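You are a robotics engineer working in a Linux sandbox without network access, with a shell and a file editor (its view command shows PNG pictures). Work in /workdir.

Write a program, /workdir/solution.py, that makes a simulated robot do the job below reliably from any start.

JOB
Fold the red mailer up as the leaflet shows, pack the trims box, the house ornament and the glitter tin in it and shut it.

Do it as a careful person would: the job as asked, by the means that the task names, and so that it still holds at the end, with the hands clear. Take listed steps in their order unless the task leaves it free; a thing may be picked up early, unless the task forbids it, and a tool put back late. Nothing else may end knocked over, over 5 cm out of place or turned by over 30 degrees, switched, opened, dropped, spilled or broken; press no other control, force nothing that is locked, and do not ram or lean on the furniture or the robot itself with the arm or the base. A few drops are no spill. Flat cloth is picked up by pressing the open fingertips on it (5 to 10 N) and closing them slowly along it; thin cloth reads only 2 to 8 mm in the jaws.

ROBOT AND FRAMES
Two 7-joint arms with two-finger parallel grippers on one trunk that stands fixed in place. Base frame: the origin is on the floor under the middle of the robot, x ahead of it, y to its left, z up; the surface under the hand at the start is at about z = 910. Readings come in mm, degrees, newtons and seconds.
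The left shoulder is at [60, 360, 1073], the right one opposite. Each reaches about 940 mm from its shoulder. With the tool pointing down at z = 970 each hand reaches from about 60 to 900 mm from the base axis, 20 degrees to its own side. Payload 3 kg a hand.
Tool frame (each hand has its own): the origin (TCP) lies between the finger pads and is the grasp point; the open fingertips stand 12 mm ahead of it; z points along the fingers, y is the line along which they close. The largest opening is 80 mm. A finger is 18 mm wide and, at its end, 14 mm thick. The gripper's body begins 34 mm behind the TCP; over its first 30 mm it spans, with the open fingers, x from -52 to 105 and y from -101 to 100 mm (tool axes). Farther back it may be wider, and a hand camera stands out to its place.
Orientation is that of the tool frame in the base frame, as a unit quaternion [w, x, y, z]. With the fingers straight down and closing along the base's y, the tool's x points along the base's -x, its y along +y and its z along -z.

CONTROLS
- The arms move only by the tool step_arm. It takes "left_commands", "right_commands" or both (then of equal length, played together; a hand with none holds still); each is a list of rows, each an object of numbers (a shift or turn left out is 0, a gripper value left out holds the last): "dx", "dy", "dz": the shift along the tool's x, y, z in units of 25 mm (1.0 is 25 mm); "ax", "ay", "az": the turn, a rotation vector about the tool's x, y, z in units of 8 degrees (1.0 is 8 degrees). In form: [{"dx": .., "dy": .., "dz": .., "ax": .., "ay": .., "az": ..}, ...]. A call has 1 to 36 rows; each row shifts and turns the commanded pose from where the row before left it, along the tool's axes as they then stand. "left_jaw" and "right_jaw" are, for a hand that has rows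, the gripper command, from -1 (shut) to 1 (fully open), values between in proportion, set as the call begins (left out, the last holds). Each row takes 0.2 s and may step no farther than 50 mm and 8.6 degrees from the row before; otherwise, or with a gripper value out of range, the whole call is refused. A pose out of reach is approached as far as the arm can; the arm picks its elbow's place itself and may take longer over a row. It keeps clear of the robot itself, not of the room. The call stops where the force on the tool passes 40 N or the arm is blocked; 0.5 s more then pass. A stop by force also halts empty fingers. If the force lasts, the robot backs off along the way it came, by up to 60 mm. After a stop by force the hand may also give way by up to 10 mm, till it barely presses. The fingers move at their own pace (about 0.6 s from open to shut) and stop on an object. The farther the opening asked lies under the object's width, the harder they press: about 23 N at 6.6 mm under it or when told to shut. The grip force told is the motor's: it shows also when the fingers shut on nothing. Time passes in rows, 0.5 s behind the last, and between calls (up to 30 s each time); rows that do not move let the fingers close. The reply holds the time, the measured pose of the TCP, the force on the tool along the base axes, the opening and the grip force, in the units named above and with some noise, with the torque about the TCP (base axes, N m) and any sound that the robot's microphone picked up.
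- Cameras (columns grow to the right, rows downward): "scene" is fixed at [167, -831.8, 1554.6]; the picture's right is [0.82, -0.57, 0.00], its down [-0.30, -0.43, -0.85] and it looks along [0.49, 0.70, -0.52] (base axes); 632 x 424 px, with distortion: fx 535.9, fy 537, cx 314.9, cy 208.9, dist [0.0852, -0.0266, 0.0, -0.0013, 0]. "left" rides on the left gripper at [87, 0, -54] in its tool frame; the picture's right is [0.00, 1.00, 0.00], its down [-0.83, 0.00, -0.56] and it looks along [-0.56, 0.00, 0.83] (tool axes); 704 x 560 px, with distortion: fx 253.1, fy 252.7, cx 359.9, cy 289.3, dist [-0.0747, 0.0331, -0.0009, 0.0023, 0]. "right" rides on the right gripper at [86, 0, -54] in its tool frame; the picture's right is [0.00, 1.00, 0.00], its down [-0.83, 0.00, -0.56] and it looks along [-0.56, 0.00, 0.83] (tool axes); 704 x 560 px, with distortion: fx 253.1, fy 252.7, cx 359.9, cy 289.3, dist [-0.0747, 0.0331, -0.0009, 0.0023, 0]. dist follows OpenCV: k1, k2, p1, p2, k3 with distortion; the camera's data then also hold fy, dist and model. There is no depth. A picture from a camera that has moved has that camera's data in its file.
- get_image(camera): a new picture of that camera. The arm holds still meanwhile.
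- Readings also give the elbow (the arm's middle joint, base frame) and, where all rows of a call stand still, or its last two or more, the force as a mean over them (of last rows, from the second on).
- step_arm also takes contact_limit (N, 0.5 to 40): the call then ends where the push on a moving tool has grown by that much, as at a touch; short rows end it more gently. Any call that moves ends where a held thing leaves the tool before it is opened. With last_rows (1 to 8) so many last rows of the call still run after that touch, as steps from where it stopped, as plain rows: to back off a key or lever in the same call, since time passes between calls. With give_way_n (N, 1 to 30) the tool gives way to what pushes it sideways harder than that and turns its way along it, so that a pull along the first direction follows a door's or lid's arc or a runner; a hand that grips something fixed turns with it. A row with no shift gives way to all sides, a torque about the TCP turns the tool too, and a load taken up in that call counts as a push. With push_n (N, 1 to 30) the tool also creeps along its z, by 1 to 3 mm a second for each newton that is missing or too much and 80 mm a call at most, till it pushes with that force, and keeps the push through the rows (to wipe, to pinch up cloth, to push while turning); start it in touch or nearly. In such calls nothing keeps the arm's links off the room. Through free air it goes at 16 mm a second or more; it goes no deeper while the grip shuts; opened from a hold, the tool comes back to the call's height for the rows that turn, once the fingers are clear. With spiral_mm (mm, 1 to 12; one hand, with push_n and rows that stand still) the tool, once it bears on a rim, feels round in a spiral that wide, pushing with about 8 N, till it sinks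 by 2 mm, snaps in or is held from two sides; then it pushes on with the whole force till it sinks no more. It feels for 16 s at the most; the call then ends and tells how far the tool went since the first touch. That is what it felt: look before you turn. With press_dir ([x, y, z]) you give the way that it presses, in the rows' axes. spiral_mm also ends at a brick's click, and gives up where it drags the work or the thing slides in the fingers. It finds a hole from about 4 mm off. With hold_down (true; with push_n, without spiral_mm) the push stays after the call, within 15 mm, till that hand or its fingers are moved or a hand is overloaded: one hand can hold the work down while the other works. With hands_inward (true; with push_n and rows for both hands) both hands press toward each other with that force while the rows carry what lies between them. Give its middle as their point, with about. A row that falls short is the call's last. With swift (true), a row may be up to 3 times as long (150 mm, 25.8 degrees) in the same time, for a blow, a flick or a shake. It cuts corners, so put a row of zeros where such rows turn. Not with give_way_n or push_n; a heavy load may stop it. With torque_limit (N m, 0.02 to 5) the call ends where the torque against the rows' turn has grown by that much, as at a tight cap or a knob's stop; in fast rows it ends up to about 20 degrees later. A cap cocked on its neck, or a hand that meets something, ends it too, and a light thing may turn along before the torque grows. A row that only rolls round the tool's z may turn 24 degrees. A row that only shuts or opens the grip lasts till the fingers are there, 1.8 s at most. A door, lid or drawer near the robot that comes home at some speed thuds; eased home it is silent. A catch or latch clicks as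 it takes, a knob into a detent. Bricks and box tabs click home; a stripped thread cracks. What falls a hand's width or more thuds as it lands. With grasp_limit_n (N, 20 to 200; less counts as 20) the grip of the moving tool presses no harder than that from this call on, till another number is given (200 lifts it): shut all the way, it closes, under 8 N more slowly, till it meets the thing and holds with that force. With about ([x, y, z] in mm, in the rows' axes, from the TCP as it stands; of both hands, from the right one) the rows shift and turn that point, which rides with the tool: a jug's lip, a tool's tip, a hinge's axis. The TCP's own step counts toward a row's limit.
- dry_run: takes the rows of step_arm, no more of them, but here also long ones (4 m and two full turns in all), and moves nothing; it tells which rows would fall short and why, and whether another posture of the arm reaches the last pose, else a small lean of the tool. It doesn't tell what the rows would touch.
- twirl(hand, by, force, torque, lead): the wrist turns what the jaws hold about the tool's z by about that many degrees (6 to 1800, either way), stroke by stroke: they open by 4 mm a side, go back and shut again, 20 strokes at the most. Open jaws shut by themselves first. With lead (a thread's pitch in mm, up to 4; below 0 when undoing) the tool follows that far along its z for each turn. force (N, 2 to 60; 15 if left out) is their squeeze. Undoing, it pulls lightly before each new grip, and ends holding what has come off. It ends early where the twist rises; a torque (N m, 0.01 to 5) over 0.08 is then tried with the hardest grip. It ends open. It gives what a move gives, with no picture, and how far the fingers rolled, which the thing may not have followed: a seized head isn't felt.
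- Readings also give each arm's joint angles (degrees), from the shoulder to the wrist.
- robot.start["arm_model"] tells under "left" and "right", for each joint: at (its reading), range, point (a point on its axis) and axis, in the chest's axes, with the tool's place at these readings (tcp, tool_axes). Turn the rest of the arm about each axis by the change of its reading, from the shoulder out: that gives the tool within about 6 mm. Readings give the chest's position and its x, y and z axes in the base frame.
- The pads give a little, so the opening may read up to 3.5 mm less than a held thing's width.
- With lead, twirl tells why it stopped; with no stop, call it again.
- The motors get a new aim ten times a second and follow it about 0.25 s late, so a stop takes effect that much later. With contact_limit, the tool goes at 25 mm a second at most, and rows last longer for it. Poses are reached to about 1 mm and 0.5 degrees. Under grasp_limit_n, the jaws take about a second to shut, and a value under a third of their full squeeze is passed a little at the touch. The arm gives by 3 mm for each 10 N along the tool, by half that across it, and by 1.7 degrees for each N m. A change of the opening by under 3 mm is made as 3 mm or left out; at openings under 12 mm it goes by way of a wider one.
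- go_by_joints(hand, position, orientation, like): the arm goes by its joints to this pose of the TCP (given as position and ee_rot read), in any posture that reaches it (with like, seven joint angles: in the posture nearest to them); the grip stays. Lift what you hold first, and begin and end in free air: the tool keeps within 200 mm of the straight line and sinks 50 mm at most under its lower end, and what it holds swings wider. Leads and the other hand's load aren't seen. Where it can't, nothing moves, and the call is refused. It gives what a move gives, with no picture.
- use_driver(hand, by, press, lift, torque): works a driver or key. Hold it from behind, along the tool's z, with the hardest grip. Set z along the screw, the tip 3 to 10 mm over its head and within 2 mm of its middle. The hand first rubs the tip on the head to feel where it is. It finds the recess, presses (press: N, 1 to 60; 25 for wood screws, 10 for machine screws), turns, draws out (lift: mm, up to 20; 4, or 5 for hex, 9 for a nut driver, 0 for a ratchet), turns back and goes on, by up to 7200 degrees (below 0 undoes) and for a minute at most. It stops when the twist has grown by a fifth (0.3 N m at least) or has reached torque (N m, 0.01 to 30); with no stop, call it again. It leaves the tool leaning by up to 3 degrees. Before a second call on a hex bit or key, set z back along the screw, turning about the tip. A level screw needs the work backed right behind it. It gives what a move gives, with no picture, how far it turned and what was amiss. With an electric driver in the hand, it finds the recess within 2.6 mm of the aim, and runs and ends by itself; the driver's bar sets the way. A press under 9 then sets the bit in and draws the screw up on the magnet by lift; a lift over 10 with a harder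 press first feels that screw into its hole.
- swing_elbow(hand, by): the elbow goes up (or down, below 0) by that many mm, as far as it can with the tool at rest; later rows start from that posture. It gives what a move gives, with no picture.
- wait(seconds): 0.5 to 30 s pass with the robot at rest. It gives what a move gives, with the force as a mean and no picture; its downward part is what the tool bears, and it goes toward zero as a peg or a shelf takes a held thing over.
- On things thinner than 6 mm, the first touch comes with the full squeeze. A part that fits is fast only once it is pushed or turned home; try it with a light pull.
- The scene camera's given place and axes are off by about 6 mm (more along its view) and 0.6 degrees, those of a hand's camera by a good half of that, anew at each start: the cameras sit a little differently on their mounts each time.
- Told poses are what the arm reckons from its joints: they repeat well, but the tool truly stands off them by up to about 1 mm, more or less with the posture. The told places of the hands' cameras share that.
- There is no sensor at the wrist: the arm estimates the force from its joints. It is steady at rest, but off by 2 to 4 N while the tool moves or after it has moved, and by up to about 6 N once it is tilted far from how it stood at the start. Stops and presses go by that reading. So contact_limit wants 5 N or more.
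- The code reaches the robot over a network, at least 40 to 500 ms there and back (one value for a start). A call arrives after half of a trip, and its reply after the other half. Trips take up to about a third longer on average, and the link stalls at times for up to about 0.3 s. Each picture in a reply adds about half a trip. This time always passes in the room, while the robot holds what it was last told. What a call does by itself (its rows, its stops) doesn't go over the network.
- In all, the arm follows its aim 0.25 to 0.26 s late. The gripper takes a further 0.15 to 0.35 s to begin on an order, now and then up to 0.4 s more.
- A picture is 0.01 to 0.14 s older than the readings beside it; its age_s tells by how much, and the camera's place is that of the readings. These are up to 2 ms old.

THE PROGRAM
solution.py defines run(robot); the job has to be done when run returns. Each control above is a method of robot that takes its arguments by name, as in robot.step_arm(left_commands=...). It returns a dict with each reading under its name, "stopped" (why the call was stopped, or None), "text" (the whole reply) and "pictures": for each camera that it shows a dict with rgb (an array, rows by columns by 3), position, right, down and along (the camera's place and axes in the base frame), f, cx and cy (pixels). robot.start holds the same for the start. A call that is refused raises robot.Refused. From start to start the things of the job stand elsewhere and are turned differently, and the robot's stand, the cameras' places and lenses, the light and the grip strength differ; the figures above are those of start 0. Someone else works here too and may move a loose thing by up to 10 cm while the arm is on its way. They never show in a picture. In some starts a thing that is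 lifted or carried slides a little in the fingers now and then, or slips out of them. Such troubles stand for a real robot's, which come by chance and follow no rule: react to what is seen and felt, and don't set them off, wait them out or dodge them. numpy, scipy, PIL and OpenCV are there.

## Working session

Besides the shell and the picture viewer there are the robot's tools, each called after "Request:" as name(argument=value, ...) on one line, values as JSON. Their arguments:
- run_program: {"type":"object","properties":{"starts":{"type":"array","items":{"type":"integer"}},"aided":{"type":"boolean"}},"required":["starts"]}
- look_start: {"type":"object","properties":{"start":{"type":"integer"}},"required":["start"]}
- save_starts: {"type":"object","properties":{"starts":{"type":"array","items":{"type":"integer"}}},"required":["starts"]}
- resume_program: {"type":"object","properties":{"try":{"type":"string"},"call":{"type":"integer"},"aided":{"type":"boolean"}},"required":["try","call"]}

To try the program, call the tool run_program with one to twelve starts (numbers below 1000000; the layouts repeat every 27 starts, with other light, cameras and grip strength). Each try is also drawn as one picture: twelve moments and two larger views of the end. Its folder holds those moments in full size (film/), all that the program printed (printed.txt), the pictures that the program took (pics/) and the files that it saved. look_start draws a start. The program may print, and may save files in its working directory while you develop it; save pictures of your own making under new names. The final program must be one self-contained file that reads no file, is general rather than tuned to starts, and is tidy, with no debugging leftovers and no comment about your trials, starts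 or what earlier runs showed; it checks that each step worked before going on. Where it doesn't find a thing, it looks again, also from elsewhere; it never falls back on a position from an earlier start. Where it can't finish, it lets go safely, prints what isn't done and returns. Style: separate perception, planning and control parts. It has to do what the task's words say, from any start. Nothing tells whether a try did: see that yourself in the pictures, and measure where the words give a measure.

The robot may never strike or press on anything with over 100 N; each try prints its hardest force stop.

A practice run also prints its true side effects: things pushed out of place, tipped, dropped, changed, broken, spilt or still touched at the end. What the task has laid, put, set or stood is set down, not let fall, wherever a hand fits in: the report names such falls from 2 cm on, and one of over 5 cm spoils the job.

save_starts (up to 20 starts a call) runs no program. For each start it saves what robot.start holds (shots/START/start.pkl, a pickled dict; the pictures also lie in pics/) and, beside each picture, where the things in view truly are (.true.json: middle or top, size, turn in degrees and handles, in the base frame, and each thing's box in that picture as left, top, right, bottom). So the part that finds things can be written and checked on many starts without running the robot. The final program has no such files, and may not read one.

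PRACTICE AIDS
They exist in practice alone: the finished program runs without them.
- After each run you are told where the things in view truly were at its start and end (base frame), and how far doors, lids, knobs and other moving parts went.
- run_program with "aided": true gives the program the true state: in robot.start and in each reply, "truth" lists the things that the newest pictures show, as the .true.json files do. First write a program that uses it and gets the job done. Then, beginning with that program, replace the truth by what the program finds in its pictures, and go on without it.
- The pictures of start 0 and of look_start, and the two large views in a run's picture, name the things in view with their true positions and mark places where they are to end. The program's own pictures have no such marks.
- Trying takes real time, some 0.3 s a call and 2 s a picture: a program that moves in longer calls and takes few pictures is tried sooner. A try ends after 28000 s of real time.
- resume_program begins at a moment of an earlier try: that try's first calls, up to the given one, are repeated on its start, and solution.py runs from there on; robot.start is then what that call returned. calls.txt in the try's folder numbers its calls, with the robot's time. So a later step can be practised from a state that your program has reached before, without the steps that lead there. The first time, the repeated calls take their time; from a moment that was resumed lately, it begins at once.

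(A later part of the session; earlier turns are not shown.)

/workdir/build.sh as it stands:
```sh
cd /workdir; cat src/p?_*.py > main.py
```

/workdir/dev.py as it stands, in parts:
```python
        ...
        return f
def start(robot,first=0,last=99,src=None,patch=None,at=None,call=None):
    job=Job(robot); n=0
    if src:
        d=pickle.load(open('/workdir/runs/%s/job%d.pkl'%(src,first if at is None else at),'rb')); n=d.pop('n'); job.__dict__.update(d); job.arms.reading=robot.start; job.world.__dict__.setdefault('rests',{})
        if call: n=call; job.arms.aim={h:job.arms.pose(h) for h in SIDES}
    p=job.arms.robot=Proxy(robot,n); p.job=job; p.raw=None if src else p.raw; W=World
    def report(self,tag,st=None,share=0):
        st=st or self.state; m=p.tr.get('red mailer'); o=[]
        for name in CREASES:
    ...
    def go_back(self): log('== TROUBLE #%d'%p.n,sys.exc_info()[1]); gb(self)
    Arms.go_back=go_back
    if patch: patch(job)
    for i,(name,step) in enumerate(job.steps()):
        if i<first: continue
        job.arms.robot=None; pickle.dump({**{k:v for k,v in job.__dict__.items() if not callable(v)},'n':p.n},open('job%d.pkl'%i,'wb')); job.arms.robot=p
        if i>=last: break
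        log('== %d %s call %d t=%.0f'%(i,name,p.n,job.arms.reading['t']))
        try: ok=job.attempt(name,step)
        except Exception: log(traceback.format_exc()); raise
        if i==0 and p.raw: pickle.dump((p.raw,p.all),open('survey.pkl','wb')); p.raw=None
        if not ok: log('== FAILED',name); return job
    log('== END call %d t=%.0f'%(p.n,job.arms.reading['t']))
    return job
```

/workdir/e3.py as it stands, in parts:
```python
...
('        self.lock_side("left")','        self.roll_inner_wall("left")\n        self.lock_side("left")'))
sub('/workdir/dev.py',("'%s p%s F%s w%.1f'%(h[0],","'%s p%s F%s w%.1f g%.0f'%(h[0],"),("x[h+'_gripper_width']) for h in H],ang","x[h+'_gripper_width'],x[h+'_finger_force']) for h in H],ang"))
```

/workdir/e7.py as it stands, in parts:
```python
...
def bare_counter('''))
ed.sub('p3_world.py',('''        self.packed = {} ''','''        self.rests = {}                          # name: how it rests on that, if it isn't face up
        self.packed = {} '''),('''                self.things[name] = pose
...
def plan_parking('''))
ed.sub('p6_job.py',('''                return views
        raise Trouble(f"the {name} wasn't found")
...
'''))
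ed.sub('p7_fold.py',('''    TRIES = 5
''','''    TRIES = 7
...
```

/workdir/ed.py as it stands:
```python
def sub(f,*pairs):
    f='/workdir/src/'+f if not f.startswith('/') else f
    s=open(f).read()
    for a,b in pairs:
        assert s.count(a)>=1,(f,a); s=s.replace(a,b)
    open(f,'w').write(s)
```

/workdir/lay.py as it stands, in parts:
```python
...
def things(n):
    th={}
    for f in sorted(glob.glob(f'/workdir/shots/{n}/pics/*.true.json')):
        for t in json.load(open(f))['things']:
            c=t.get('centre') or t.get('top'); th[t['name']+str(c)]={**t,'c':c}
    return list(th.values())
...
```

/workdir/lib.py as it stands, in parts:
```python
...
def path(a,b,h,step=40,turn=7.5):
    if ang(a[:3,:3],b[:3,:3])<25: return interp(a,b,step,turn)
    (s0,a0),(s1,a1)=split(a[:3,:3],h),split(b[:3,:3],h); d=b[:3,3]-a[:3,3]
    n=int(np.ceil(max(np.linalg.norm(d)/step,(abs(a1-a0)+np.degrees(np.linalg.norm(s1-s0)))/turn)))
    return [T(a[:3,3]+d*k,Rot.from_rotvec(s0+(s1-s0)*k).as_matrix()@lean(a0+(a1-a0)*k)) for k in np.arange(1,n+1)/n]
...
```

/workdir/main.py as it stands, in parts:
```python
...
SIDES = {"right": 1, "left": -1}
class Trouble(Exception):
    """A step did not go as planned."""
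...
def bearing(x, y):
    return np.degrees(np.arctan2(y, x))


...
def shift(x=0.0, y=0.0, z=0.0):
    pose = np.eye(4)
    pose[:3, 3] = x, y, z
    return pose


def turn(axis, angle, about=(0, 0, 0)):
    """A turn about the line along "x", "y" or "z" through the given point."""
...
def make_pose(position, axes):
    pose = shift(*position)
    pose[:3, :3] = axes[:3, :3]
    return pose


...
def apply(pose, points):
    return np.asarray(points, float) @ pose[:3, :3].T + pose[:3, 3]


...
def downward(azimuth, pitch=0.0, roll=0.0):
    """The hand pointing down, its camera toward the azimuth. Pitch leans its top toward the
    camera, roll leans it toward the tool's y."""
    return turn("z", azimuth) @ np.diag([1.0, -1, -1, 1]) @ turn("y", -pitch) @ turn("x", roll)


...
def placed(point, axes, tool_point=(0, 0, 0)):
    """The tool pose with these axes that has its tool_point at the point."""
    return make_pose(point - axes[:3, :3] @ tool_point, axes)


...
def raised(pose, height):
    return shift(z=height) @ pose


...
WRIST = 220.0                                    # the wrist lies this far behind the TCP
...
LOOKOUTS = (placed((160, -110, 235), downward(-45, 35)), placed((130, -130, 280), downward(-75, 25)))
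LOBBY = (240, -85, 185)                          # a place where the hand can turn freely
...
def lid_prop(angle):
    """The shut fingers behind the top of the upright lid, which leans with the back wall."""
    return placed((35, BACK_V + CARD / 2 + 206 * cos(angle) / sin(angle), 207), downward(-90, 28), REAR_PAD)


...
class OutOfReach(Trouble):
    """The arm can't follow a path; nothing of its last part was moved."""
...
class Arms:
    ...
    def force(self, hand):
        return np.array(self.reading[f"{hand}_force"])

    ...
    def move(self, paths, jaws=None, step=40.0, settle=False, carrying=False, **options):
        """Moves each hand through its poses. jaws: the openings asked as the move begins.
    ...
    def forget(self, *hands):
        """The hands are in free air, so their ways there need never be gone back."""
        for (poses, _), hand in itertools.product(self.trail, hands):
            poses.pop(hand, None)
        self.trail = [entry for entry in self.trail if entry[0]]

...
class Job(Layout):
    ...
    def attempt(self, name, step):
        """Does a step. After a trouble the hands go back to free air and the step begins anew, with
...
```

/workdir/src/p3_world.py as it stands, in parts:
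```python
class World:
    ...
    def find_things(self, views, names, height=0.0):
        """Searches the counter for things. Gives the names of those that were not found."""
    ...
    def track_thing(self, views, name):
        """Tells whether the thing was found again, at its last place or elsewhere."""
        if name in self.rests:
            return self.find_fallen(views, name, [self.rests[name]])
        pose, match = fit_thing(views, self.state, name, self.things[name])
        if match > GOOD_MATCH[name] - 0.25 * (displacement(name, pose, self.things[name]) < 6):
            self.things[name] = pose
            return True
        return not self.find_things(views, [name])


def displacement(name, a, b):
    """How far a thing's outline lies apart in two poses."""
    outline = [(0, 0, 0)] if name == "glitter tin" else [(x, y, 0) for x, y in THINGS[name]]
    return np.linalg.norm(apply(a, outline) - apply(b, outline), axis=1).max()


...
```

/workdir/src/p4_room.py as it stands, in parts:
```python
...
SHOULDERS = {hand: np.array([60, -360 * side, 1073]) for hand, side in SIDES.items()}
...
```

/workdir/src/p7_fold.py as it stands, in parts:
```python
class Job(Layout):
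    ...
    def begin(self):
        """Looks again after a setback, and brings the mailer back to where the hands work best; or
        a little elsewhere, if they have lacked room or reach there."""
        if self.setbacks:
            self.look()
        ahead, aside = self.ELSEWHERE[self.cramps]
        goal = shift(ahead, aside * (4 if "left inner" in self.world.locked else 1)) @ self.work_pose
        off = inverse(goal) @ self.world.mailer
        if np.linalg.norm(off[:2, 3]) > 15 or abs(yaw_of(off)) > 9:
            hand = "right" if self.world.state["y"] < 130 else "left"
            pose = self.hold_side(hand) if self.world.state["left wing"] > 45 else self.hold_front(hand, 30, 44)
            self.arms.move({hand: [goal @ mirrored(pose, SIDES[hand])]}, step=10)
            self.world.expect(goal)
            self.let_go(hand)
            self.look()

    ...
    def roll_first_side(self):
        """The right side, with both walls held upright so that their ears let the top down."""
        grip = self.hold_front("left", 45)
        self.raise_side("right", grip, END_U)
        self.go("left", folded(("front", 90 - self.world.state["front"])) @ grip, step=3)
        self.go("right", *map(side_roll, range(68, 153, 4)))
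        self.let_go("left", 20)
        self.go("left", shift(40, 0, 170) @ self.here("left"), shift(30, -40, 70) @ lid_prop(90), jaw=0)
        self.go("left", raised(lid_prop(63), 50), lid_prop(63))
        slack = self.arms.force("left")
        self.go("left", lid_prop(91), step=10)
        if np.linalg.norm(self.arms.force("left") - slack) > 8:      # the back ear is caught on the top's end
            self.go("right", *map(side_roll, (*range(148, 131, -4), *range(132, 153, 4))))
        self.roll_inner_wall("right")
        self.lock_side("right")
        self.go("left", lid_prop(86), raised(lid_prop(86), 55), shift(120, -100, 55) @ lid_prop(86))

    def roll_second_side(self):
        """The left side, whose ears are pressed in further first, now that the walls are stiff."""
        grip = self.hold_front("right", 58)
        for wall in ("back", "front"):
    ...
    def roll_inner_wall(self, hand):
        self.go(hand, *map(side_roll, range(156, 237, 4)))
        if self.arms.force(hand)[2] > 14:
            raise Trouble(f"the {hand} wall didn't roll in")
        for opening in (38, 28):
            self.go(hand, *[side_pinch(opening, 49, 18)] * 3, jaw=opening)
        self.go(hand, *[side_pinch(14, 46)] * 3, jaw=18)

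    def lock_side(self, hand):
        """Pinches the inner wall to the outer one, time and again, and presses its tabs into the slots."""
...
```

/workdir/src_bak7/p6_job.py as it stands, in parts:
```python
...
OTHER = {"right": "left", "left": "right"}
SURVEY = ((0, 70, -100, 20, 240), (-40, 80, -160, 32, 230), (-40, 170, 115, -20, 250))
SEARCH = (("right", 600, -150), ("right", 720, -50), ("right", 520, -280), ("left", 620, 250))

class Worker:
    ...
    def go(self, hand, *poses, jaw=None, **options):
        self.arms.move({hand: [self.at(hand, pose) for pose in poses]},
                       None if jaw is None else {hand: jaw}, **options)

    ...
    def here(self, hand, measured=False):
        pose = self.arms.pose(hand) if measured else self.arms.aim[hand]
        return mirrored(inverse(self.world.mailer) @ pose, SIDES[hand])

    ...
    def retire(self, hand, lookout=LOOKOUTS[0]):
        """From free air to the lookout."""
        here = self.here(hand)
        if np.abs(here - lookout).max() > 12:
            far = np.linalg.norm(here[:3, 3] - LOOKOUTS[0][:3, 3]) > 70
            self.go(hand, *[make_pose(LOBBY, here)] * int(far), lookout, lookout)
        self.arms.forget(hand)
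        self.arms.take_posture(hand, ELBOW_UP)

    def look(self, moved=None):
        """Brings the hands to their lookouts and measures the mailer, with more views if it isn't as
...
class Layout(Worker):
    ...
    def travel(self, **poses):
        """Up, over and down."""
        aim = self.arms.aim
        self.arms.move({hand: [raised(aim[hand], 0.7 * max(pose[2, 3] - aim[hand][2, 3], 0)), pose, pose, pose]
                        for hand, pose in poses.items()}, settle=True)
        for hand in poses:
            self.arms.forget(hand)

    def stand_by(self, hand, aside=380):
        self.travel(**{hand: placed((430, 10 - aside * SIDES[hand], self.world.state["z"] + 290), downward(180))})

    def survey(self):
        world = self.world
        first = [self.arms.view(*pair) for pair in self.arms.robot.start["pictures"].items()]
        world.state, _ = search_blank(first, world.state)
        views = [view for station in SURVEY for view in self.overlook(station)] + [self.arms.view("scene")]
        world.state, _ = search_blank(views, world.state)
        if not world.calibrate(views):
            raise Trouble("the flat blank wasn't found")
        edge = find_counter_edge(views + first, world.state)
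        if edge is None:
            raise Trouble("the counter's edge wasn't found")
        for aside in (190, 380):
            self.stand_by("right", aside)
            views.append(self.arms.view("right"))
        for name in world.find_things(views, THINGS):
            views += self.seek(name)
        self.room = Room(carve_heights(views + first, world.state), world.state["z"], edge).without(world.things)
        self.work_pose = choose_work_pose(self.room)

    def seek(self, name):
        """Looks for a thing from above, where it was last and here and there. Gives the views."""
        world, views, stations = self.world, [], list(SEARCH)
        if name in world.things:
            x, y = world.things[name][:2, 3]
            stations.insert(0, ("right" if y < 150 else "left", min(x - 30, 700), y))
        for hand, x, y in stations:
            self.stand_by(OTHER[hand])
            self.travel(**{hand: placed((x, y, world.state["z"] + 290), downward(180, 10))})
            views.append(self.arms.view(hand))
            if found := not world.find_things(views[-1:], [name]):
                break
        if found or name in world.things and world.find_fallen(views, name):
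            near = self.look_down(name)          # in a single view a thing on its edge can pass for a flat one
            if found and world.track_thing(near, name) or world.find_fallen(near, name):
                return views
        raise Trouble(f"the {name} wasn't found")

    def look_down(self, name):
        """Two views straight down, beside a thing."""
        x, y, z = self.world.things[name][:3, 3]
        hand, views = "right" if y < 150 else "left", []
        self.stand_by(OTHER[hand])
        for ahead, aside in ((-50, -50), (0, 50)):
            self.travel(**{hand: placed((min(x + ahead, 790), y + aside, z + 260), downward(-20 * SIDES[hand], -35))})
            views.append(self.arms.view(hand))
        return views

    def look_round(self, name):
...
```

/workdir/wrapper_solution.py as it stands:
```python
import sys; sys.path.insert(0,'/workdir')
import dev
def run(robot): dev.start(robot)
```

```bash
cd /workdir && cat src/p4_room.py
```

```text
# =================================================================================================
# Planning: room for the work, for sliding the blank and for moving the things
# =================================================================================================

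EDGE_TO_BASE = 93.0                              # leaves the front wall's rim out over the edge
BLANK_MIDDLE = np.array([0, 55.0, 0])
SHOULDERS = {hand: np.array([60, -360 * side, 1073]) for hand, side in SIDES.items()}
WORK_SPACE = (                                   # (u, v, v, z): what the folding needs, from z up
    (242, -58, 58, 0), (176, -78, 78, 0), (148, -124, 205, 0), (86, -124, 290, 0),
    (425, -30, 60, 65), (310, -200, 210, 65), (240, -200, 260, 65))


def hand_points(opening):
    points = np.vstack([wire_points(part, 5) for part in hand_parts(opening)])
    return points[np.unique(np.round(points / (9, 9, 12)), axis=0, return_index=True)[1]]


def forearm_points(hand, poses):
    """For each tool pose, points under the forearm. It meets the wrist beside the tool's axis, and
    bulges along the axis of that joint toward the other arm."""
    def unit(vectors):
        return vectors / np.linalg.norm(vectors, axis=1, keepdims=True)

    side, poses = SIDES[hand], np.array(poses)
    wrists, fingers = poses[:, :3] @ (0, 0, -WRIST, 1), poses[:, :3, 2]
    to_elbow = unit(apply(turn("z", -4 * side), unit((SHOULDERS[hand] - wrists) * (1, 1, 0))) + (0, 0, 0.6))
    axes = unit(np.cross(fingers, to_elbow))
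    joints = wrists + 88 * np.cross(axes, fingers)
    return np.stack([joints + to_elbow * along + axes * aside * side - (0, 0, 45 - 15 * (aside in (-45, bulge)))
                     for along, bulge in ((-35, 110), (0, 122), (40, 115), (80, 100), (120, 80))
                     for aside in np.linspace(-45, bulge, 6)], 1)


def thing_points(name):
    """Points all over a thing's footprint."""
    return wire_points(np.array([(x, y, 0) for x, y in THINGS[name][::len(THINGS[name]) // 6 + 1]]), 7)


def work_space_points():
    points = [(a, b, z) for u, v0, v1, z in WORK_SPACE for a in sweep(-u, u, 14) for b in sweep(v0, v1, 14)]
    return np.array(points)


class Room:
    """The counter with its front edge and the heights of what stands on it."""

    def __init__(self, heights, z, edge):
        self.z, self.edge = z, edge
        self.heights = np.where(self.inland(MAP.points(z)) > 24, heights, 0)
        self.distances = np.array([ndimage.distance_transform_edt(self.heights <= level) for level in LEVELS])

    def inland(self, points):
        """How far points lie behind the counter's edge."""
        return points[..., 0] - self.edge[0] - self.edge[1] * points[..., 1]

    def edge_pose(self, y, inland):
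        """The pose of a mailer that faces the edge from that far behind it."""
        return flat_pose(self.edge[0] + self.edge[1] * y + inland, y, self.z, -90 - bearing(1, self.edge[1]))

    def handy_pose(self, y):
        """Where along the counter's depth the hands work best on the mailer, once it need not stand out."""
        return self.edge_pose(y, np.clip(560 - self.edge[0], 66, 110))

    def footprint(self, name, pose):
        return MAP.cover([apply(pose, [(x, y, 0) for x, y in THINGS[name]])])

    def without(self, things):
        """The room with the things, and their blurred borders in the map, taken out."""
        heights = self.heights.copy()
        for name, pose in things.items():
            heights[ndimage.distance_transform_edt(~self.footprint(name, pose)) * MAP.cell < 22] = 0
        return Room(heights, self.z, self.edge)

    def holding(self, things, state=None):
        """The room with the things, and the mailer in that state, put in."""
        heights = self.heights.copy()
        for name, pose in things.items():
            heights = np.maximum(heights, self.footprint(name, pose) * THING_HEIGHT)
        for pose, (*_, outline) in zip(panel_poses(state) if state else [], PANELS.values()):
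            points = apply(pose, [(u, v, CARD) for u, v in outline])
            heights = np.maximum(heights, MAP.cover([points]) * (points[:, 2].max() - self.z))
        return Room(heights, self.z, self.edge)

    def lowered(self, heights):
        """The room with nothing higher than in another map."""
        return Room(np.minimum(self.heights, heights), self.z, self.edge)

    def reserving(self, slide, work_pose, *places):
        """An empty room in which all that the blank's slide and the folding need stands high, and
        so do the surroundings of the places."""
        outlines = [outline for pose in slide for outline in blank_outlines(pose)]
        outlines += [apply(place, [(130 * cos(a), 130 * sin(a), 0) for a in range(0, 360, 30)]) for place in places]
        outlines += [apply(work_pose, corners((-u, u), (v0, v1), (0,)))[[0, 1, 3, 2]]
                     for u, v0, v1, z in WORK_SPACE if z < 30]
        return Room(ndimage.binary_dilation(MAP.cover(outlines), iterations=3) * 500, self.z, self.edge)

    def gaps(self, points):
        """For each point, the level distance to the nearest thing that reaches up to it."""
        level = np.maximum(np.searchsorted(LEVELS, points[..., 2] - self.z) - 1, 0)
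        cell = np.clip(np.rint(MAP.index(points)).astype(int), 0, np.array(self.heights.shape) - 1)
        return self.distances[level, cell[..., 0], cell[..., 1]] * MAP.cell

    def clearance(self, poses, points):
        """The least gap round points that ride on each of the poses."""
        poses = np.array(poses)
        return self.gaps(points @ poses[:, :3, :3].transpose(0, 2, 1) + poses[:, None, :3, 3]).min(1)

    def arm_clearance(self, hand, poses, points):
        """The same for poses of a hand, with its forearm."""
        return np.minimum(self.clearance(poses, points), self.gaps(forearm_points(hand, poses)).min(1))


def open_box(pose):
    """The state of the mailer at the pose when it is ready to be packed."""
    folds = {name: 90.0 * (name not in ("lid", "tuck") and "wing" not in name) for name in CREASES}
    return {**folds, "x": pose[0, 3], "y": pose[1, 3], "z": pose[2, 3], "yaw": yaw_of(pose)}


def strain(hand, pose):
    """How awkward a tool pose is for the arm: 0 if easy, over 1 if likely out of its reach."""
    arm = apply(pose, (0, 0, -WRIST)) - SHOULDERS[hand]
    azimuth = (lean_and_azimuth(pose, hand)[1] - bearing(arm[0], arm[1])) * -SIDES[hand]
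    stretch = np.linalg.norm(arm) + 0.2 * max(arm[2] - 80, 0)
    return max(0, (stretch - 700) / 85, (380 - stretch) / 100, (abs(azimuth - 100) - 115) / 40)


def choose_work_pose(room, inland=EDGE_TO_BASE):
    """Where along the counter's edge the folding has the most room."""
    points = work_space_points()

    def cost(y):
        return np.log1p(np.exp(-room.gaps(apply(room.edge_pose(y, inland), points)) / 10).sum()) + abs(y - 70) / 100

    return room.edge_pose(min(range(0, 201, 5), key=cost), inland)


def plan_slide(room, start, goal):
    """The poses through which the flat blank is best slid, on the counter and clear of the rest."""
    rim = np.column_stack([RIMS.points, np.zeros(len(RIMS.points))])[RIMS.cut][::3]
    a, b = apply(start, BLANK_MIDDLE), apply(goal, BLANK_MIDDLE)
    swing = wrap(yaw_of(goal) - yaw_of(start))
    shares = sweep(0, 1, 1 / max(np.linalg.norm(b - a) / 12, abs(swing) / 3, 3))
    best = (np.inf, None)
    for bulge in itertools.product(range(-90, 91, 15), range(-120, 121, 20), (0,)):
        middles = a + np.outer(shares, b - a) + np.outer(np.minimum(1.5 * sin(180 * shares), 1), bulge)
        poses = [flat_pose(*middle, yaw_of(start) + swing * share) @ shift(*-BLANK_MIDDLE)
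                 for middle, share in zip(middles, shares)]
        cost = (np.maximum(20 - room.clearance(poses, rim), 0) ** 2).mean() + np.linalg.norm(bulge) / 8
        cost += (np.maximum(85 - room.inland(middles), 0) ** 2 + np.maximum(middles[:, 0] - 640, 0) ** 2 / 60).mean()
        best = min(best, (cost, poses), key=lambda pair: pair[0])
    return best[1]


NOTCHES = (((144.3, -55.4), (1, -1)), ((144.3, 55.4), (1, 1)), ((82.3, 220.9), (1, 1)))
NOTCH_OPENING = 30.0


def notch_pose(notch, side, azimuth, lean, gap):
    """One finger in an inner corner of the blank, that far from both rims and leaning over the card.
    The other rests on the card and so keeps it just off the counter, on which it would stick."""
    corner, out = np.array(NOTCHES[notch]) * (side, 1)
    along_x, along_y = np.sign(out @ downward(azimuth)[:2, :2])
    axes = downward(azimuth, -lean * along_x, 2.7 * along_y)
    return placed((*(corner + out * gap), CARD - 1.4), axes,
                  (-along_x * HALF_FINGER, along_y * NOTCH_OPENING / 2, TIP))


def plan_strokes(room, path):
    """Ways to begin a slide with the blank caged between two fingers in opposite notches, the best
    first: (how many poses of the path it gets through, hand: (notch, side, azimuth, lean))."""
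    points = hand_points(NOTCH_OPENING)
    options = {hand: [] for hand in SIDES}
    for hand, *hold in itertools.product(SIDES, range(3), (1, -1), range(0, 360, 90), (0, 20)):
        poses = np.array(path) @ notch_pose(*hold, 0)
        cost = np.maximum([max(strain(hand, pose), strain(hand, raised(pose, 50))) for pose in poses],
                          1.2 - room.clearance(poses, points) / 25)
        wrists = poses[:, 1] @ (0, 0, -WRIST / 2, 1)
        options[hand].append((hold, np.maximum.accumulate(cost), wrists))
    ways = []
    for (left, left_cost, left_y), (right, right_cost, right_y) in itertools.product(options["left"], options["right"]):
        if left[1] != right[1] and (left[0] == 0) != (right[0] == 0):
            crossing = np.maximum.accumulate(1 - (left_y - right_y - 60) / 120)
            cost = np.max([left_cost, right_cost, crossing], 0)
            count = np.count_nonzero(cost < 1)
            if count > 2:
                facing = sum(abs(wrap(yaw_of(path[count // 2]) + hold[2] - 180)) for hold in (left, right))
                merit = count / len(path) + 0.5 * (count == len(path)) - 0.3 * cost[count - 1] - facing / 2000
                merit -= 0.03 * (left[0] + right[0]) + (left[3] + right[3]) / 130
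                ways.append((merit, count, {"left": left, "right": right}))
    return [way[1:] for way in sorted(ways, key=lambda way: -way[0])]


GRASP_OPENING = 70.0


def plain_grasp(name, azimuth):
    """The grasp, in the thing's frame, with which it can be put into the box."""
    return placed((0, -5 * (name == "house ornament"), 5), downward(azimuth, 7 if SLOTS[name] else 3), (0, 0, TIP))


def grasp_choices(name, plain):
    """(cost, grasp in the thing's frame) of the plain grasps, or of all."""
    round_thing = name == "glitter tin"
    for end in range(0, 360, 15) if round_thing else (-90, 90):
        yield 0.0, plain_grasp(name, end)
        skews = (0,) if round_thing else (0, -12, 12, -24, 24)
        for skew, pitch, roll in [] if plain else itertools.product(skews, (0, -15, 20, 35), (0, -8, 8)):
            height = 2 + HALF_FINGER * abs(sin(pitch)) + (GRASP_OPENING / 2 + FINGER) * abs(sin(roll))
            point = (0, -5 * (name == "house ornament"), height)
            yield (0.1 + abs(skew) / 40 + abs(pitch) / 120 + abs(roll) / 14,
                   placed(point, downward(end + skew, pitch, roll), (0, 0, TIP)))


def way_down(pose):
    """The poses through which the hand comes down to a grasp or a release."""
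    return [raised(backed(pose, 50), 45), raised(backed(pose, 20), 12), pose]


def awkwardness(room, hand, pose, points):
    """The cost of working in a pose, from its strain and its clearance; over 3 it is no option."""
    poses = way_down(pose)
    worst, gap = max(strain(hand, each) for each in poses), room.arm_clearance(hand, poses, points).min()
    return np.inf if worst > 1.15 or gap < 5 else worst ** 2 + max(30 - gap, 0) ** 2 / 350


def ranked(ways, most):
    """Of ways (cost, ...), those that cost less than that, the cheapest first."""
    return sorted((way for way in ways if way[0] < most), key=lambda way: way[0])


def plan_grasps(room, name, pose, plain):
    """(cost, hand, grasp in the thing's frame) of the grasps that have room."""
    points = hand_points(GRASP_OPENING)
    return ranked([(cost + awkwardness(room, hand, pose @ grasp, points) + abs(wrap(yaw_of(pose @ grasp) - 180)) / 600
                    + max(side * (pose[1, 3] - 120) + 60, 0) / 250, hand, grasp)
                   for cost, grasp in grasp_choices(name, plain)
                   for hand, side in SIDES.items() if side * (pose[1, 3] - 70) < (170 if plain else 260)], 3)


def thinned(grasps, pose):
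    """The best grasp of each hand from each side."""
    best = {}
    for cost, hand, grasp in grasps:
        best.setdefault((hand, round(yaw_of(pose @ grasp) / 60) % 6), (cost, hand, grasp))
    return list(best.values())


def pushing_hands():
    """(cost, pose) of shut hands whose fingers reach along x to the origin, just off the counter."""
    points = hand_points(0)
    for azimuth, lean, lean_to in itertools.product(range(0, 360, 90), (0, 15, 30, 42), range(0, 360, 90)):
        pose = turn("z", lean_to) @ turn("y", lean) @ downward(azimuth - lean_to) @ shift(z=-TIP)
        fingers = apply(pose, points[points[:, 2] > -5])
        pose = shift(-fingers[:, 0].max(), 0, 4 - fingers[:, 2].min()) @ pose
        if (lean or not lean_to) and apply(pose, points[points[:, 2] < -30])[:, 2].min() > 3 + 19 * (lean_to == 0):
            yield lean / 100 + 0.2 * abs(sin(azimuth)), pose


def plan_pushes(room, name, pose):
    """(cost, hand, its poses, the thing's last pose) of pushes with the shut fingers, straight or
    round a bend, after which the thing can be taken. It turns till it lies flat against them."""
    hand, points, foot = "right" if pose[1, 3] < 150 else "left", hand_points(0), thing_points(name)
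    ways = []
    for face, slant, bend in itertools.product(range(0, 360, 90), (0, -20, 20), (0, 0.3, -0.3, 0.6, -0.6)):
        if bend * slant < 0 or bend and name == "glitter tin":
            continue
        contact = turn("z", face) @ shift(x=apply(turn("z", -face), foot)[:, 0].min())
        step = turn("z", bend * 7) @ shift(x=14) @ turn("z", bend * 7)
        track = np.array([pose @ contact @ turn("z", slant) @ np.linalg.matrix_power(step, k) for k in range(13)])
        passed = [each @ turn("z", -slant * max(1 - k / 4, 0)) @ inverse(contact) for k, each in enumerate(track)]
        track[0] = track[0] @ shift(x=-8)
        gaps = room.clearance(passed, foot)
        hands = ranked([(cost + awkwardness(room, hand, track[0] @ touch, points), touch)
                        for cost, touch in pushing_hands()], 3.5)
        for count in (3, 5, 7, 10, 13):
            end = passed[count - 1]
            if gaps[:count].min() < min(gaps[0], 8) or gaps[count - 1] < 8 or room.inland(end[:3, 3]) < 70:
                break
            strokes = [(cost, list(track[:count] @ touch)) for cost, touch in hands]
            strokes = ranked([(cost + awkwardness(room, hand, poses[-1], points), poses) for cost, poses in strokes
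                              if room.arm_clearance(hand, poses, points).min() >= 5], 6)
            for grasp_cost, *_ in plan_grasps(room, name, end, False)[:1] if strokes else ():
                ways += [(cost + 2 * grasp_cost + count / 10 + abs(bend) + abs(slant) / 50, hand, poses, end)
                         for cost, poses in strokes[:2]]
    return ranked(ways, np.inf)


def plan_topples(room, name, pose, height):
    """(cost, hand, its poses) of pushes that tip over a thing that stands on an edge, along the pose's x."""
    hand, points = "right" if pose[1, 3] < 150 else "left", hand_points(0)
    ways = []
    for face, (cost, touch) in itertools.product((90, -90), pushing_hands()):
        poses = [pose @ turn("z", face) @ shift(x, 0, 0.7 * height) @ touch for x in sweep(-17, 0.3 * height, 8)]
        bed = room.clearance([pose @ turn("z", face) @ shift(x=height / 2 + 9) @ turn("z", 90)], thing_points(name))[0]
        cost += sum(awkwardness(room, hand, each, points) for each in (poses[0], poses[-1])) + max(25 - bed, 0) / 10
        ways += [(cost, hand, poses)] * int(bed > 0)
    return ranked(ways, 7)


def plan_parking(room, later, taken, name, pose, hand, grasp):
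    """(cost, pose) of the places to set a thing down in. room: as it is now; later: as it will be
    when the thing is fetched; taken: a Room in which the places that have to stay free stand high."""
    points, foot = hand_points(GRASP_OPENING), thing_points(name)
    spots = [room.edge_pose(y, inland) @ turn("z", yaw) for inland in range(60, 420, 20)
             for y in range(-420, 560, 20) for yaw in range(0, 360, 45)]
    gaps = np.minimum(taken.clearance(spots, foot), room.clearance(spots, foot) - 8)
    ways = []
    for spot, gap in zip(spots, gaps):
        if gap > 8 and abs(wrap(yaw_of(spot @ grasp) - yaw_of(pose @ grasp))) < 120 and strain(hand, spot @ grasp) < 1:
            cost = awkwardness(room, hand, spot @ grasp, points)
            if cost < 3:
                cost += min(3 + room.inland(spot[:3, 3]) / 150,
                            *(awkwardness(later, hand, spot @ plain_grasp(name, end), points) for end in (-90, 90)))
                ways.append((cost + max(30 - gap, 0) / 25 + np.linalg.norm(spot[:2, 3] - pose[:2, 3]) / 400, spot))
    return ranked(ways, np.inf)


def plan_routes(room, hand, start, end, points, detours, loaded):
    """(cost, poses) of ways from start to end, straight or by a detour where the hand turns.
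    A load might slip, so it is kept low and away from the counter's edge."""
    def cost(marks):
        poses = np.array([pose for a, b in zip(marks, marks[1:]) for pose in between(a, b, hand, 25, 12)])
        risk = (poses[:, 2, 3] - room.z - 20) / 500 + np.maximum(65 - room.inland(poses[:, :3, 3]), 0) / 130
        close = np.maximum(22 - room.arm_clearance(hand, poses, points), 0) ** 2 / 40
        return (close + loaded * risk).sum() + 20 * max(0, max(strain(hand, mark) for mark in marks[1:]) - 0.9)

    def leg(a, b):
        """Up as far as it takes, over and down."""
        arcs = {lift: [raised(mark, max(min(a[2, 3], b[2, 3]) + lift - mark[2, 3], 0)) for mark in (a, b)] + [b]
                for lift in (0, 35, 70, 110, 160, 220)}
        return ranked([(cost([a, *arc]) + lift / 100, arc) for lift, arc in arcs.items()], np.inf)[0]

    ways = [leg(start, end)]
    for detour in detours:
        come, turned = make_pose(detour, start), make_pose(detour, end)
        (first_cost, first), (last_cost, last) = leg(start, come), leg(turned, end)
        ways.append((first_cost + cost([come, turned]) + last_cost + 1 - loaded, first + [turned] + last))
    return ranked(ways, np.inf)
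```

```bash
cd /workdir && cp -r src src_bak8 && cat ed.py && python - <<'E'
import ed
ed.sub('p4_room.py',('''def choose_work_pose(''','''def risen(hand, pose, height):
    """The pose that much higher. An outstretched arm gets there by swinging up from its shoulder."""
    arm = apply(raised(pose, height), (0, 0, -WRIST)) - SHOULDERS[hand]
    if np.linalg.norm(arm) < 720:
        return raised(pose, height)
    return turn("y", -bearing(arm[0], height), SHOULDERS[hand]) @ pose


def choose_work_pose('''))
ed.sub('p6_job.py',
('''SEARCH = (("right", 600, -150), ("right", 720, -50), ("right", 520, -280), ("left", 620, 250))''',
 '''SEARCH = ((600, -150), (720, -50), (520, -280), (620, 250), (700, -300), (700, 400))'''),
('''            far = np.linalg.norm(here[:3, 3] - LOOKOUTS[0][:3, 3]) > 70
            self.go(hand, *[make_pose(LOBBY, here)] * int(far), lookout, lookout)
''','''            far = np.linalg.norm(here[:3, 3] - LOOKOUTS[0][:3, 3]) > 70
            lobby = make_pose((*LOBBY[:2], max(LOBBY[2], here[2, 3])), here)
            self.go(hand, *[lobby] * int(far), lookout, lookout)
'''),
('''        aim = self.arms.aim
        self.arms.move({hand: [raised(aim[hand], 0.7 * max(pose[2, 3] - aim[hand][2, 3], 0)), pose, pose, pose]
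                        for hand, pose in poses.items()}, settle=True)
        for hand in poses:
            self.arms.forget(hand)
''','''        aim = self.arms.aim
        self.arms.move({hand: [risen(hand, aim[hand], 0.9 * max(pose[2, 3] - aim[hand][2, 3], 0)), pose, pose, pose]
                        for hand, pose in poses.items()}, settle=True)
        self.arms.forget(*poses)
'''),
('''    def survey(self):''','''    def glance(self, place, azimuth, pitch, side):
        """A view from a place overhead, in a list: the one of the hand on that side of the mailer,
        or else the other one's. The list is empty if neither gets there."""
        for hand in sorted(SIDES, key=lambda hand: SIDES[hand] * (side - 150)):
            with suppress(OutOfReach):
                self.stand_by(OTHER[hand])
                self.travel(**{hand: placed(place, downward(azimuth * SIDES[hand], pitch))})
                return [self.arms.view(hand)]
        return []

    def survey(self):'''),
('''            stations.insert(0, ("right" if y < 150 else "left", min(x - 30, 700), y))
        for hand, x, y in stations:
            self.stand_by(OTHER[hand])
            self.travel(**{hand: placed((x, y, world.state["z"] + 290), downward(180, 10))})
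            views.append(self.arms.view(hand))
            if found := not world.find_things(views[-1:], [name]):
                break
''','''            stations.insert(0, (min(x - 30, 700), y))
        for x, y in stations:
            latest = self.glance((x, y, world.state["z"] + 290), 180, 10, y)
            views += latest
            if found := latest and not world.find_things(latest, [name]):
                break
'''),
('''        hand, views = "right" if y < 150 else "left", []
        self.stand_by(OTHER[hand])
        for ahead, aside in ((-50, -50), (0, 50)):
            self.travel(**{hand: placed((min(x + ahead, 790), y + aside, z + 260), downward(-20 * SIDES[hand], -35))})
            views.append(self.arms.view(hand))
        return views
''','''        views = [view for ahead, aside in ((-50, -50), (0, 50))
                 for view in self.glance((min(x + ahead, 790), y + aside, z + 260), -20, -35, y)]
        if not views:
            raise OutOfReach(f"no hand gets over the {name}")
        return views
'''))
ed.sub('p3_world.py',('displacement(name, pose, self.things[name]) < 6','displacement(name, pose, self.things[name]) < 9'))
ed.sub('p7_fold.py',
('''        self.go("left", lid_prop(91), step=10)
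        if np.linalg.norm(self.arms.force("left") - slack) > 8:      # the back ear is caught on the top's end
            self.go("right", *map(side_roll, (*range(148, 131, -4), *range(132, 153, 4))))
        self.roll_inner_wall("right")
        self.lock_side("right")
        self.go("left", lid_prop(86), raised(lid_prop(86), 55), shift(120, -100, 55) @ lid_prop(86))
''','''        self.go("left", lid_prop(91), step=10)
        try:
            if np.linalg.norm(self.arms.force("left") - slack) > 8:      # the back ear is caught on the top's end
                self.go("right", *map(side_roll, (*range(148, 131, -4), *range(132, 153, 4))))
            self.roll_inner_wall("right")
        finally:
            self.go("left", lid_prop(86), raised(lid_prop(86), 55), shift(120, -100, 55) @ lid_prop(86))
            self.arms.forget("left")
        self.lock_side("right")
'''),
('''        if self.setbacks:
            self.look()
            self.seek(name)
''','''        if self.setbacks:
            for hand in SIDES:
                self.stand_by(hand)
            self.look()
            self.seek(name)
'''))
E
bash build.sh; cat > solution.py <<'E'
import sys; sys.path.insert(0,'/workdir')
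import dev
def run(robot):
    s=robot.start
    if s['t']<400: dev.start(robot,1,3,'129_start60',call=91,patch=lambda job:setattr(job,'force_setback',1))
E
grep -n "== \|#9[01]\|#8[0-9]" runs/129_start60/log.txt | head -20 | cut -c1-170; grep -n "== " runs/129_start71/log.txt | head -14
```

```text
def sub(f,*pairs):
    f='/workdir/src/'+f if not f.startswith('/') else f
    s=open(f).read()
    for a,b in pairs:
        assert s.count(a)>=1,(f,a); s=s.replace(a,b)
    open(f,'w').write(s)
1:== 0 find the mailer and the things call 0 t=0
8:== 1 lay the blank out call 19 t=25
52:  .#80 t=137 lay_out>slide:2058 r p[507  -2 986] F[-1  1 -3] w30.0 g0 l p[759 245 981] F[ 0 -1  0] w29.6 g0  | [ 66  17 -25 110 -11  66 -44] [ -8  37  23  80 -14  68 -
53:  .#82 t=146 stand_by>travel:1786 l p[ 431  392 1197] F[ 1 -2  2] w29.6 g0  | [-23 -35  14 132   8  82 -13]
54:  .#85 t=153 pick_up>come_over:1892 r p[ 838  -30 1013] F[-2 -1  0] w69.9 g0  | [ 49  62 -44  51   8  57  59]
55: #86 glitter tin True [873 -52  43] err (array([ 2.9,  0.6,  0. , 30.8]), 0) [203.  320.1   9. ]
56:  .#88 t=155 pick_up>grip:1922 r p[858 -43 956] F[-2 -1  0] w69.9 g0  | [ 44  69 -42  45  10  55  60]
57:  .#89 t=156 pick_up>grip:1923 r p[867 -49 927] F[-2 -1  1] w69.9 g0  | [ 40  74 -41  37  10  57  62]
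58:  .#90 t=159 pick_up>grip:1924 r p[867 -49 926] F[-2  0  0] w49.8 g32  HELD[-0.5  1.   9.5] tilt 0 | [ 40  74 -41  37  10  57  62]
59:  .#91 t=160 pick_up>grip:1925 r p[857 -43 954] F[-1  1 -2] w39.9 g0  | [ 44  69 -42  45   9  56  61]
60:  #91 pick_up>grip:1925 stopped in row 3 (right hand): the held thing left the tool; the commanded pose is now the measured one
61:== TROUBLE #91 the thing left the fingers
64:== TROUBLE #93 a move of the right hand is out of reach
68:== TROUBLE #96 a move of the right hand is out of reach
72:== TROUBLE #99 a move of the right hand is out of reach
76:== TROUBLE #102 a move of the right hand is out of reach
80:== TROUBLE #105 a move of the right hand is out of reach
84:== TROUBLE #108 a move of the right hand is out of reach
86:== FAILED lay the blank out
1:== 0 find the mailer and the things call 0 t=0
8:== 1 lay the blank out call 19 t=22
45:== 2 raise the front wall call 76 t=110
72:== 3 raise the back wall call 117 t=180
130:== 4 fold the left ears in call 198 t=317
171:== 5 fold the right ears in call 259 t=394
202:== 6 roll the right wall in call 306 t=456
269:== 7 roll the left wall in call 385 t=573
316:== 8 pack the trims box call 449 t=675
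340:== TROUBLE #475 the trims box isn't seen in the box
350:== TROUBLE #492 a move of the right hand is out of reach
361:== TROUBLE #510 a move of the right hand is out of reach
372:== TROUBLE #528 a move of the right hand is out of reach
383:== TROUBLE #546 a move of the right hand is out of reach
```

```bash
cd /workdir && python - <<'E'
import ed
ed.sub('/workdir/dev.py',("at=None,call=None):","at=None,call=None,trouble=False):"),
("        try: ok=job.attempt(name,step)\n","""        if trouble and i==first:
            def step(step=step):
                if not job.setbacks: raise Trouble('resumed')
                step()
        try: ok=job.attempt(name,step)
"""))
E
cat > solution.py <<'E'
import sys; sys.path.insert(0,'/workdir')
import dev
def run(robot):
    s=robot.start
    if s['t']<400: dev.start(robot,1,3,'129_start60',call=91,trouble=True)
    else: dev.start(robot,8,9,'129_start71',call=474,trouble=True)
E
```

```text
(no output)
```

Request:
resume_program(try="129_start60", call=91, aided=true)

```text
start 60: the program ran to its end; ended at 313 s after 86 calls; force stops 0; side effects: none; picture: runs/131_start60/film.png
truly, at the start (base frame, mm): red mailer middle [607.0, 73.0, 911.0], turned 34.0 degrees; trims box middle [734.0, -160.0, 919.0], turned -176.0 degrees; red mailer inside top [605.0, 76.0, 913.0], turned 34.0 degrees; house ornament middle [606.0, -186.0, 919.0], turned 161.0 degrees; glitter tin middle [870.0, -53.0, 919.0], turned 12.0 degrees; red mailer lid middle [510.0, 218.0, 911.0], turned to -0.0 degrees (shut 90.0, open 0.0); red mailer back wall middle [558.0, 146.0, 911.0], turned to -0.0 degrees (shut 90.0, open 0.0); red mailer left lid wing middle [417.0, 155.0, 911.0], turned to 0.0 degrees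 (shut 90.0, open 0.0); red mailer tuck flap middle [464.0, 287.0, 911.0], turned to -0.0 degrees (shut 90.0, open 0.0); snowy tree middle [565.0, -307.0, 957.0], turned -90.0 degrees; red mailer left back ear middle [460.0, 79.0, 911.0], turned to 0.0 degrees (shut 90.0, open 0.0); red mailer right lid wing middle [603.0, 280.0, 911.0], turned to 0.0 degrees (shut 90.0, open 0.0); snowy tree middle [618.0, -360.0, 957.0], turned -90.0 degrees; red mailer right back ear middle [658.0, 211.0, 911.0], turned to 0.0 degrees (shut 90.0, open 0.0); red door gable middle [502.0, -400.0, 975.0], turned -135.0 degrees; blue window gable middle [531.0, -430.0, 975.0], turned -135.0 degrees
truly, at the end (base frame, mm): red mailer middle [549.0, 147.0, 912.0], turned -89.0 degrees; trims box middle [736.0, -199.0, 919.0], turned 90.0 degrees; red mailer inside top [553.0, 147.0, 913.0], turned -89.0 degrees; house ornament middle [619.0, -199.0, 919.0], turned 90.0 degrees; glitter tin middle [864.0, -46.0, 919.0], turned 8.0 degrees; red mailer right front ear middle [488.0, 28.0, 943.0], turned to -9.8 degrees (shut 90.0, open 0.0); red mailer left front ear middle [485.0, 265.0, 943.0], turned to -9.8 degrees (shut 90.0, open 0.0); red mailer left wall top middle [547.0, 317.0, 912.0], turned to 0.0 degrees (shut 90.0, open 0.0); red mailer right wall top middle [550.0, -23.0, 912.0], turned to 0.2 degrees (shut 90.0, open 0.0); red mailer right outer wall middle [550.0, 15.0, 912.0], turned to -0.0 degrees (shut 90.0, open 0.0); red mailer front wall middle [490.0, 146.0, 945.0], turned to 82.8 degrees (shut 90.0, open 0.0); red mailer left outer wall middle [547.0, 280.0, 912.0], turned to 0.0 degrees (shut 90.0, open 0.0); red mailer left inner wall middle [546.0, 354.0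, 912.0], turned to -0.0 degrees (shut 90.0, open 0.0); red mailer right inner wall middle [551.0, -59.0, 912.0], turned to 0.1 degrees (shut 90.0, open 0.0); red mailer left back ear middle [634.0, 267.0, 912.0], turned to 0.1 degrees (shut 90.0, open 0.0); red mailer right back ear middle [636.0, 29.0, 912.0], turned to 0.1 degrees (shut 90.0, open 0.0)
truly, parts that move: red mailer lid turns from 90 (shut) to 0 (open) degrees: -0 at the start, -0.1 to -0 on the way, -0 at the end; red mailer back wall turns from 90 (shut) to 0 (open) degrees: -0 at the start, -0 to -0 on the way, 0 at the end; red mailer left lid wing turns from 90 (shut) to 0 (open) degrees: 0 at the start, -0.2 to 0 on the way, 0 at the end; red mailer tuck flap turns from 90 (shut) to 0 (open) degrees: -0 at the start, -0 to 0.1 on the way, 0.1 at the end; red mailer left back ear turns from 90 (shut) to 0 (open) degrees: 0 at the start, 0 to 0.1 on the way, 0.1 at the end; red mailer right lid wing turns from 90 (shut) to 0 (open) degrees: 0 at the start, 0 to 0.1 on the way, 0.1 at the end; red mailer right back ear turns from 90 (shut) to 0 (open) degrees: 0 at the start, 0 to 0.1 on the way, 0.1 at the end; red mailer left front ear turns from 90 (shut) to 0 (open) degrees: -0 at the start, -26.9 to 0.1 on the way, -9.8 at the end
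Trying to lay the blank out: resumed.
```

Request:
resume_program(try="129_start71", call=474, aided=true)

```text
start 71: the program ran to its end; ended at 786 s after 36 calls; force stops 0; side effects: none; picture: runs/132_start71/film.png
truly, at the start (base frame, mm): red mailer middle [667.0, 75.0, 911.0], turned -53.0 degrees; trims box middle [633.0, -287.0, 919.0], turned 147.0 degrees; red mailer inside top [670.0, 78.0, 913.0], turned -53.0 degrees; house ornament middle [512.0, -226.0, 919.0], turned 91.0 degrees; glitter tin middle [638.0, -144.0, 919.0], turned -151.0 degrees; red mailer left outer wall middle [586.0, 181.0, 911.0], turned to -0.0 degrees (shut 90.0, open 0.0); red mailer left back ear middle [664.0, 222.0, 911.0], turned to 0.0 degrees (shut 90.0, open 0.0); red mailer left wall top middle [564.0, 210.0, 911.0], turned to 0.0 degrees (shut 90.0, open 0.0); red mailer back wall middle [737.0, 129.0, 911.0], turned to -0.0 degrees (shut 90.0, open 0.0); red mailer left front ear middle [526.0, 117.0, 911.0], turned to -0.0 degrees (shut 90.0, open 0.0); red mailer left inner wall middle [541.0, 240.0, 911.0], turned to 0.0 degrees (shut 90.0, open 0.0); red mailer front wall middle [597.0, 22.0, 911.0], turned to 0.0 degrees (shut 90.0, open 0.0); red mailer left lid wing middle [737.0, 270.0, 911.0], turned to 0.0 degrees (shut 90.0, open 0.0); red mailer lid middle [806.0, 181.0, 911.0], turned to -0.0 degrees (shut 90.0, open 0.0); snowy tree middle [515.0, -357.0, 957.0], turned -90.0 degrees; dishwasher tablet middle [570.0, 360.0, 917.0], turned -66.0 degrees
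truly, at the end (base frame, mm): red mailer middle [522.0, 90.0, 911.0], turned -91.0 degrees; trims box middle [524.0, 145.0, 922.0], turned -93.0 degrees; red mailer inside top [526.0, 90.0, 913.0], turned -91.0 degrees; house ornament middle [512.0, -226.0, 919.0], turned 91.0 degrees; glitter tin middle [706.0, -221.0, 919.0], turned 120.0 degrees; red mailer left lid wing middle [571.0, 202.0, 1031.0], turned to 0.1 degrees (shut 90.0, open 0.0); red mailer right lid wing middle [569.0, -23.0, 1031.0], turned to -0.6 degrees (shut 90.0, open 0.0); red mailer right wall top middle [521.0, -5.0, 980.0], turned to 87.7 degrees (shut 90.0, open 0.0); red mailer left wall top middle [523.0, 185.0, 980.0], turned to 88.6 degrees (shut 90.0, open 0.0); red mailer tuck flap middle [557.0, 90.0, 1113.0], turned to 6.5 degrees (shut 90.0, open 0.0); red mailer right outer wall middle [521.0, -8.0, 946.0], turned to 89.6 degrees (shut 90.0, open 0.0); red mailer left outer wall middle [523.0, 189.0, 946.0], turned to 89.6 degrees (shut 90.0, open 0.0); red mailer right inner wall middle [521.0, -1.0, 946.0], turned to 91.7 degrees (shut 90.0, open 0.0); red mailer left inner wall middle [523.0, 182.0, 946.0], turned to 90.8 degrees (shut 90.0, open 0.0); red mailer lid middle [570.0, 90.0, 1032.0], turned to 7.5 degrees (shut 90.0, open 0.0); red mailer front wall middle [467.0, 91.0, 945.0], turned to 89.3 degrees (shut 90.0, open 0.0)
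truly, parts that move: red mailer left outer wall turns from 90 (shut) to 0 (open) degrees: -0 at the start, -0.3 to 90.3 on the way, 89.6 at the end; red mailer left back ear turns from 90 (shut) to 0 (open) degrees: 0 at the start, -23.6 to 134.5 on the way, 89.5 at the end; red mailer left wall top turns from 90 (shut) to 0 (open) degrees: 0 at the start, 0 to 99.3 on the way, 88.6 at the end; red mailer back wall turns from 90 (shut) to 0 (open) degrees: -0 at the start, -0.1 to 147.2 on the way, 89.3 at the end; red mailer left front ear turns from 90 (shut) to 0 (open) degrees: -0 at the start, -28.2 to 125.8 on the way, 89.5 at the end; red mailer left inner wall turns from 90 (shut) to 0 (open) degrees: 0 at the start, 0 to 109.5 on the way, 90.8 at the end; red mailer front wall turns from 90 (shut) to 0 (open) degrees: 0 at the start, 0 to 147.5 on the way, 89.3 at the end; red mailer left lid wing turns from 90 (shut) to 0 (open) degrees: 0 at the start, 0 to 10 on the way, 0.1 at the end
Trying to pack the trims box: resumed.
```

```bash
cd /workdir && cut -c1-190 runs/132_start71/log.txt; grep -n "TROUBLE\|DRY\|==" runs/131_start60/log.txt | cut -c1-200
```

```text
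== 8 pack the trims box call 474 t=721
== TROUBLE #474 resumed
  #476 INBOX trims box [-55.   1.  -2.]
  .#476 t=725 stand_by>travel:1795 r p[ 428 -369 1201] F[ 0  1 -1] w53.5 g0  | [ 55 -48 -38 131 -28  90  27]
  .#477 t=727 stand_by>travel:1795 l p[ 430  390 1200] F[0 2 1] w30.4 g0  | [  2 -34  -5 132  -3  82  -2]
  .#479 t=731 look>retire:1707 r p[ 409  -71 1145] F[ 0  2 -2] w53.5 g0 tf=6 riw=91 l=7 | [ 72 -40 -33 152 -34  31  18]
  #480 go_by_joints retire>take_posture:1588  [ 11 -38  28 152  39  33 -34] [  2 -34  -5 132  -3  82  -2]
  .#482 t=737 look>retire:1707 l p[ 410  248 1145] F[0 3 1] w30.4 g0 tf=6 riw=91 | [ 24 -54 -11 163  12  40 -37]
 #484 pack>look 0.89 [522  89 -91] err [-0.5 -0.8  0.2] t=6-3 rt=87+2 ri=91-2
  .#486 t=742 stand_by>travel:1795 l p[ 429  390 1200] F[-1  0  1] w30.4 g0 tf=6 riw=91 l=7 | [  1 -34  -4 133  -3  82  -2]
  .#488 t=745 glance>travel:1795 r p[ 601 -286 1199] F[ 0  1 -2] w53.5 g0  | [-19 -10  25 112   3  67   5]
  .#490 t=748 stand_by>travel:1795 l p[ 430  389 1200] F[0 2 1] w30.4 g0  | [  2 -34  -5 132  -3  82  -2]
  .#492 t=750 glance>travel:1795 r p[ 599 -150 1200] F[ 0  2 -1] w53.5 g0 tf=6 l=7 riw=91 | [-12  -4  33 106  -2  68  22]
  .#494 t=753 stand_by>travel:1795 l p[ 430  390 1200] F[0 2 0] w30.4 g0 tf=6 l=7 riw=91 | [  1 -34  -5 132  -3  82  -2]
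  .#496 t=760 glance>travel:1795 r p[ 477   95 1171] F[ 0  0 -2] w53.5 g0 tf=6 l=7 | [  6   7  54 103 -43  71 -87]
  .#498 t=761 stand_by>travel:1795 l p[ 430  390 1200] F[-1  3  1] w30.4 g0 tf=6 l=7 | [  2 -34  -5 132  -3  82  -2]
  #499 DRY travel>_in_reach:1653 right hand would fall short: row 4 (row 4: the arm would meet the other arm; short by 20.0 mm and 0.0 degrees; no clear posture reaches the last pose from he
  .#501 t=768 stand_by>travel:1795 r p[ 431 -370 1200] F[0 1 0] w53.5 g0  | [-25 -36  18 132  11  83 -12]
  .#503 t=774 glance>travel:1795 l p[ 526  195 1169] F[-2  5  1] w30.4 g0 tf=6 l=7 | [  32  -24   -6  138  -38   47 -112]
 #504 trims box True [525 144 -93] err (array([ 1.1, -0.8, -3. ,  0.2]), 0) [-55.8   1.7  12. ]
  .#506 t=779 look>retire:1707 r p[ 409  -69 1144] F[ 0  1 -1] w53.5 g0 tf=6 l=7 | [  5 -41  34 151  44  36 -36]
  .#508 t=785 look>retire:1707 l p[ 413  252 1145] F[-1  4  1] w30.4 g0 tf=6 riw=91 | [ 24 -53 -12 162  12  41 -39]
 #510 pack>look 0.89 [521  89 -91] err [-0.6 -0.7  0.1] rt=87+2 ri=91-2
== END call 510 t=785
1:== 1 lay the blank out call 91 t=160
2:== TROUBLE #91 resumed
26:== 2 raise the front wall call 135 t=237
54:== END call 177 t=312
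```

```bash
cd /workdir && cp wrapper_solution.py solution.py
```

```text
(no output)
```

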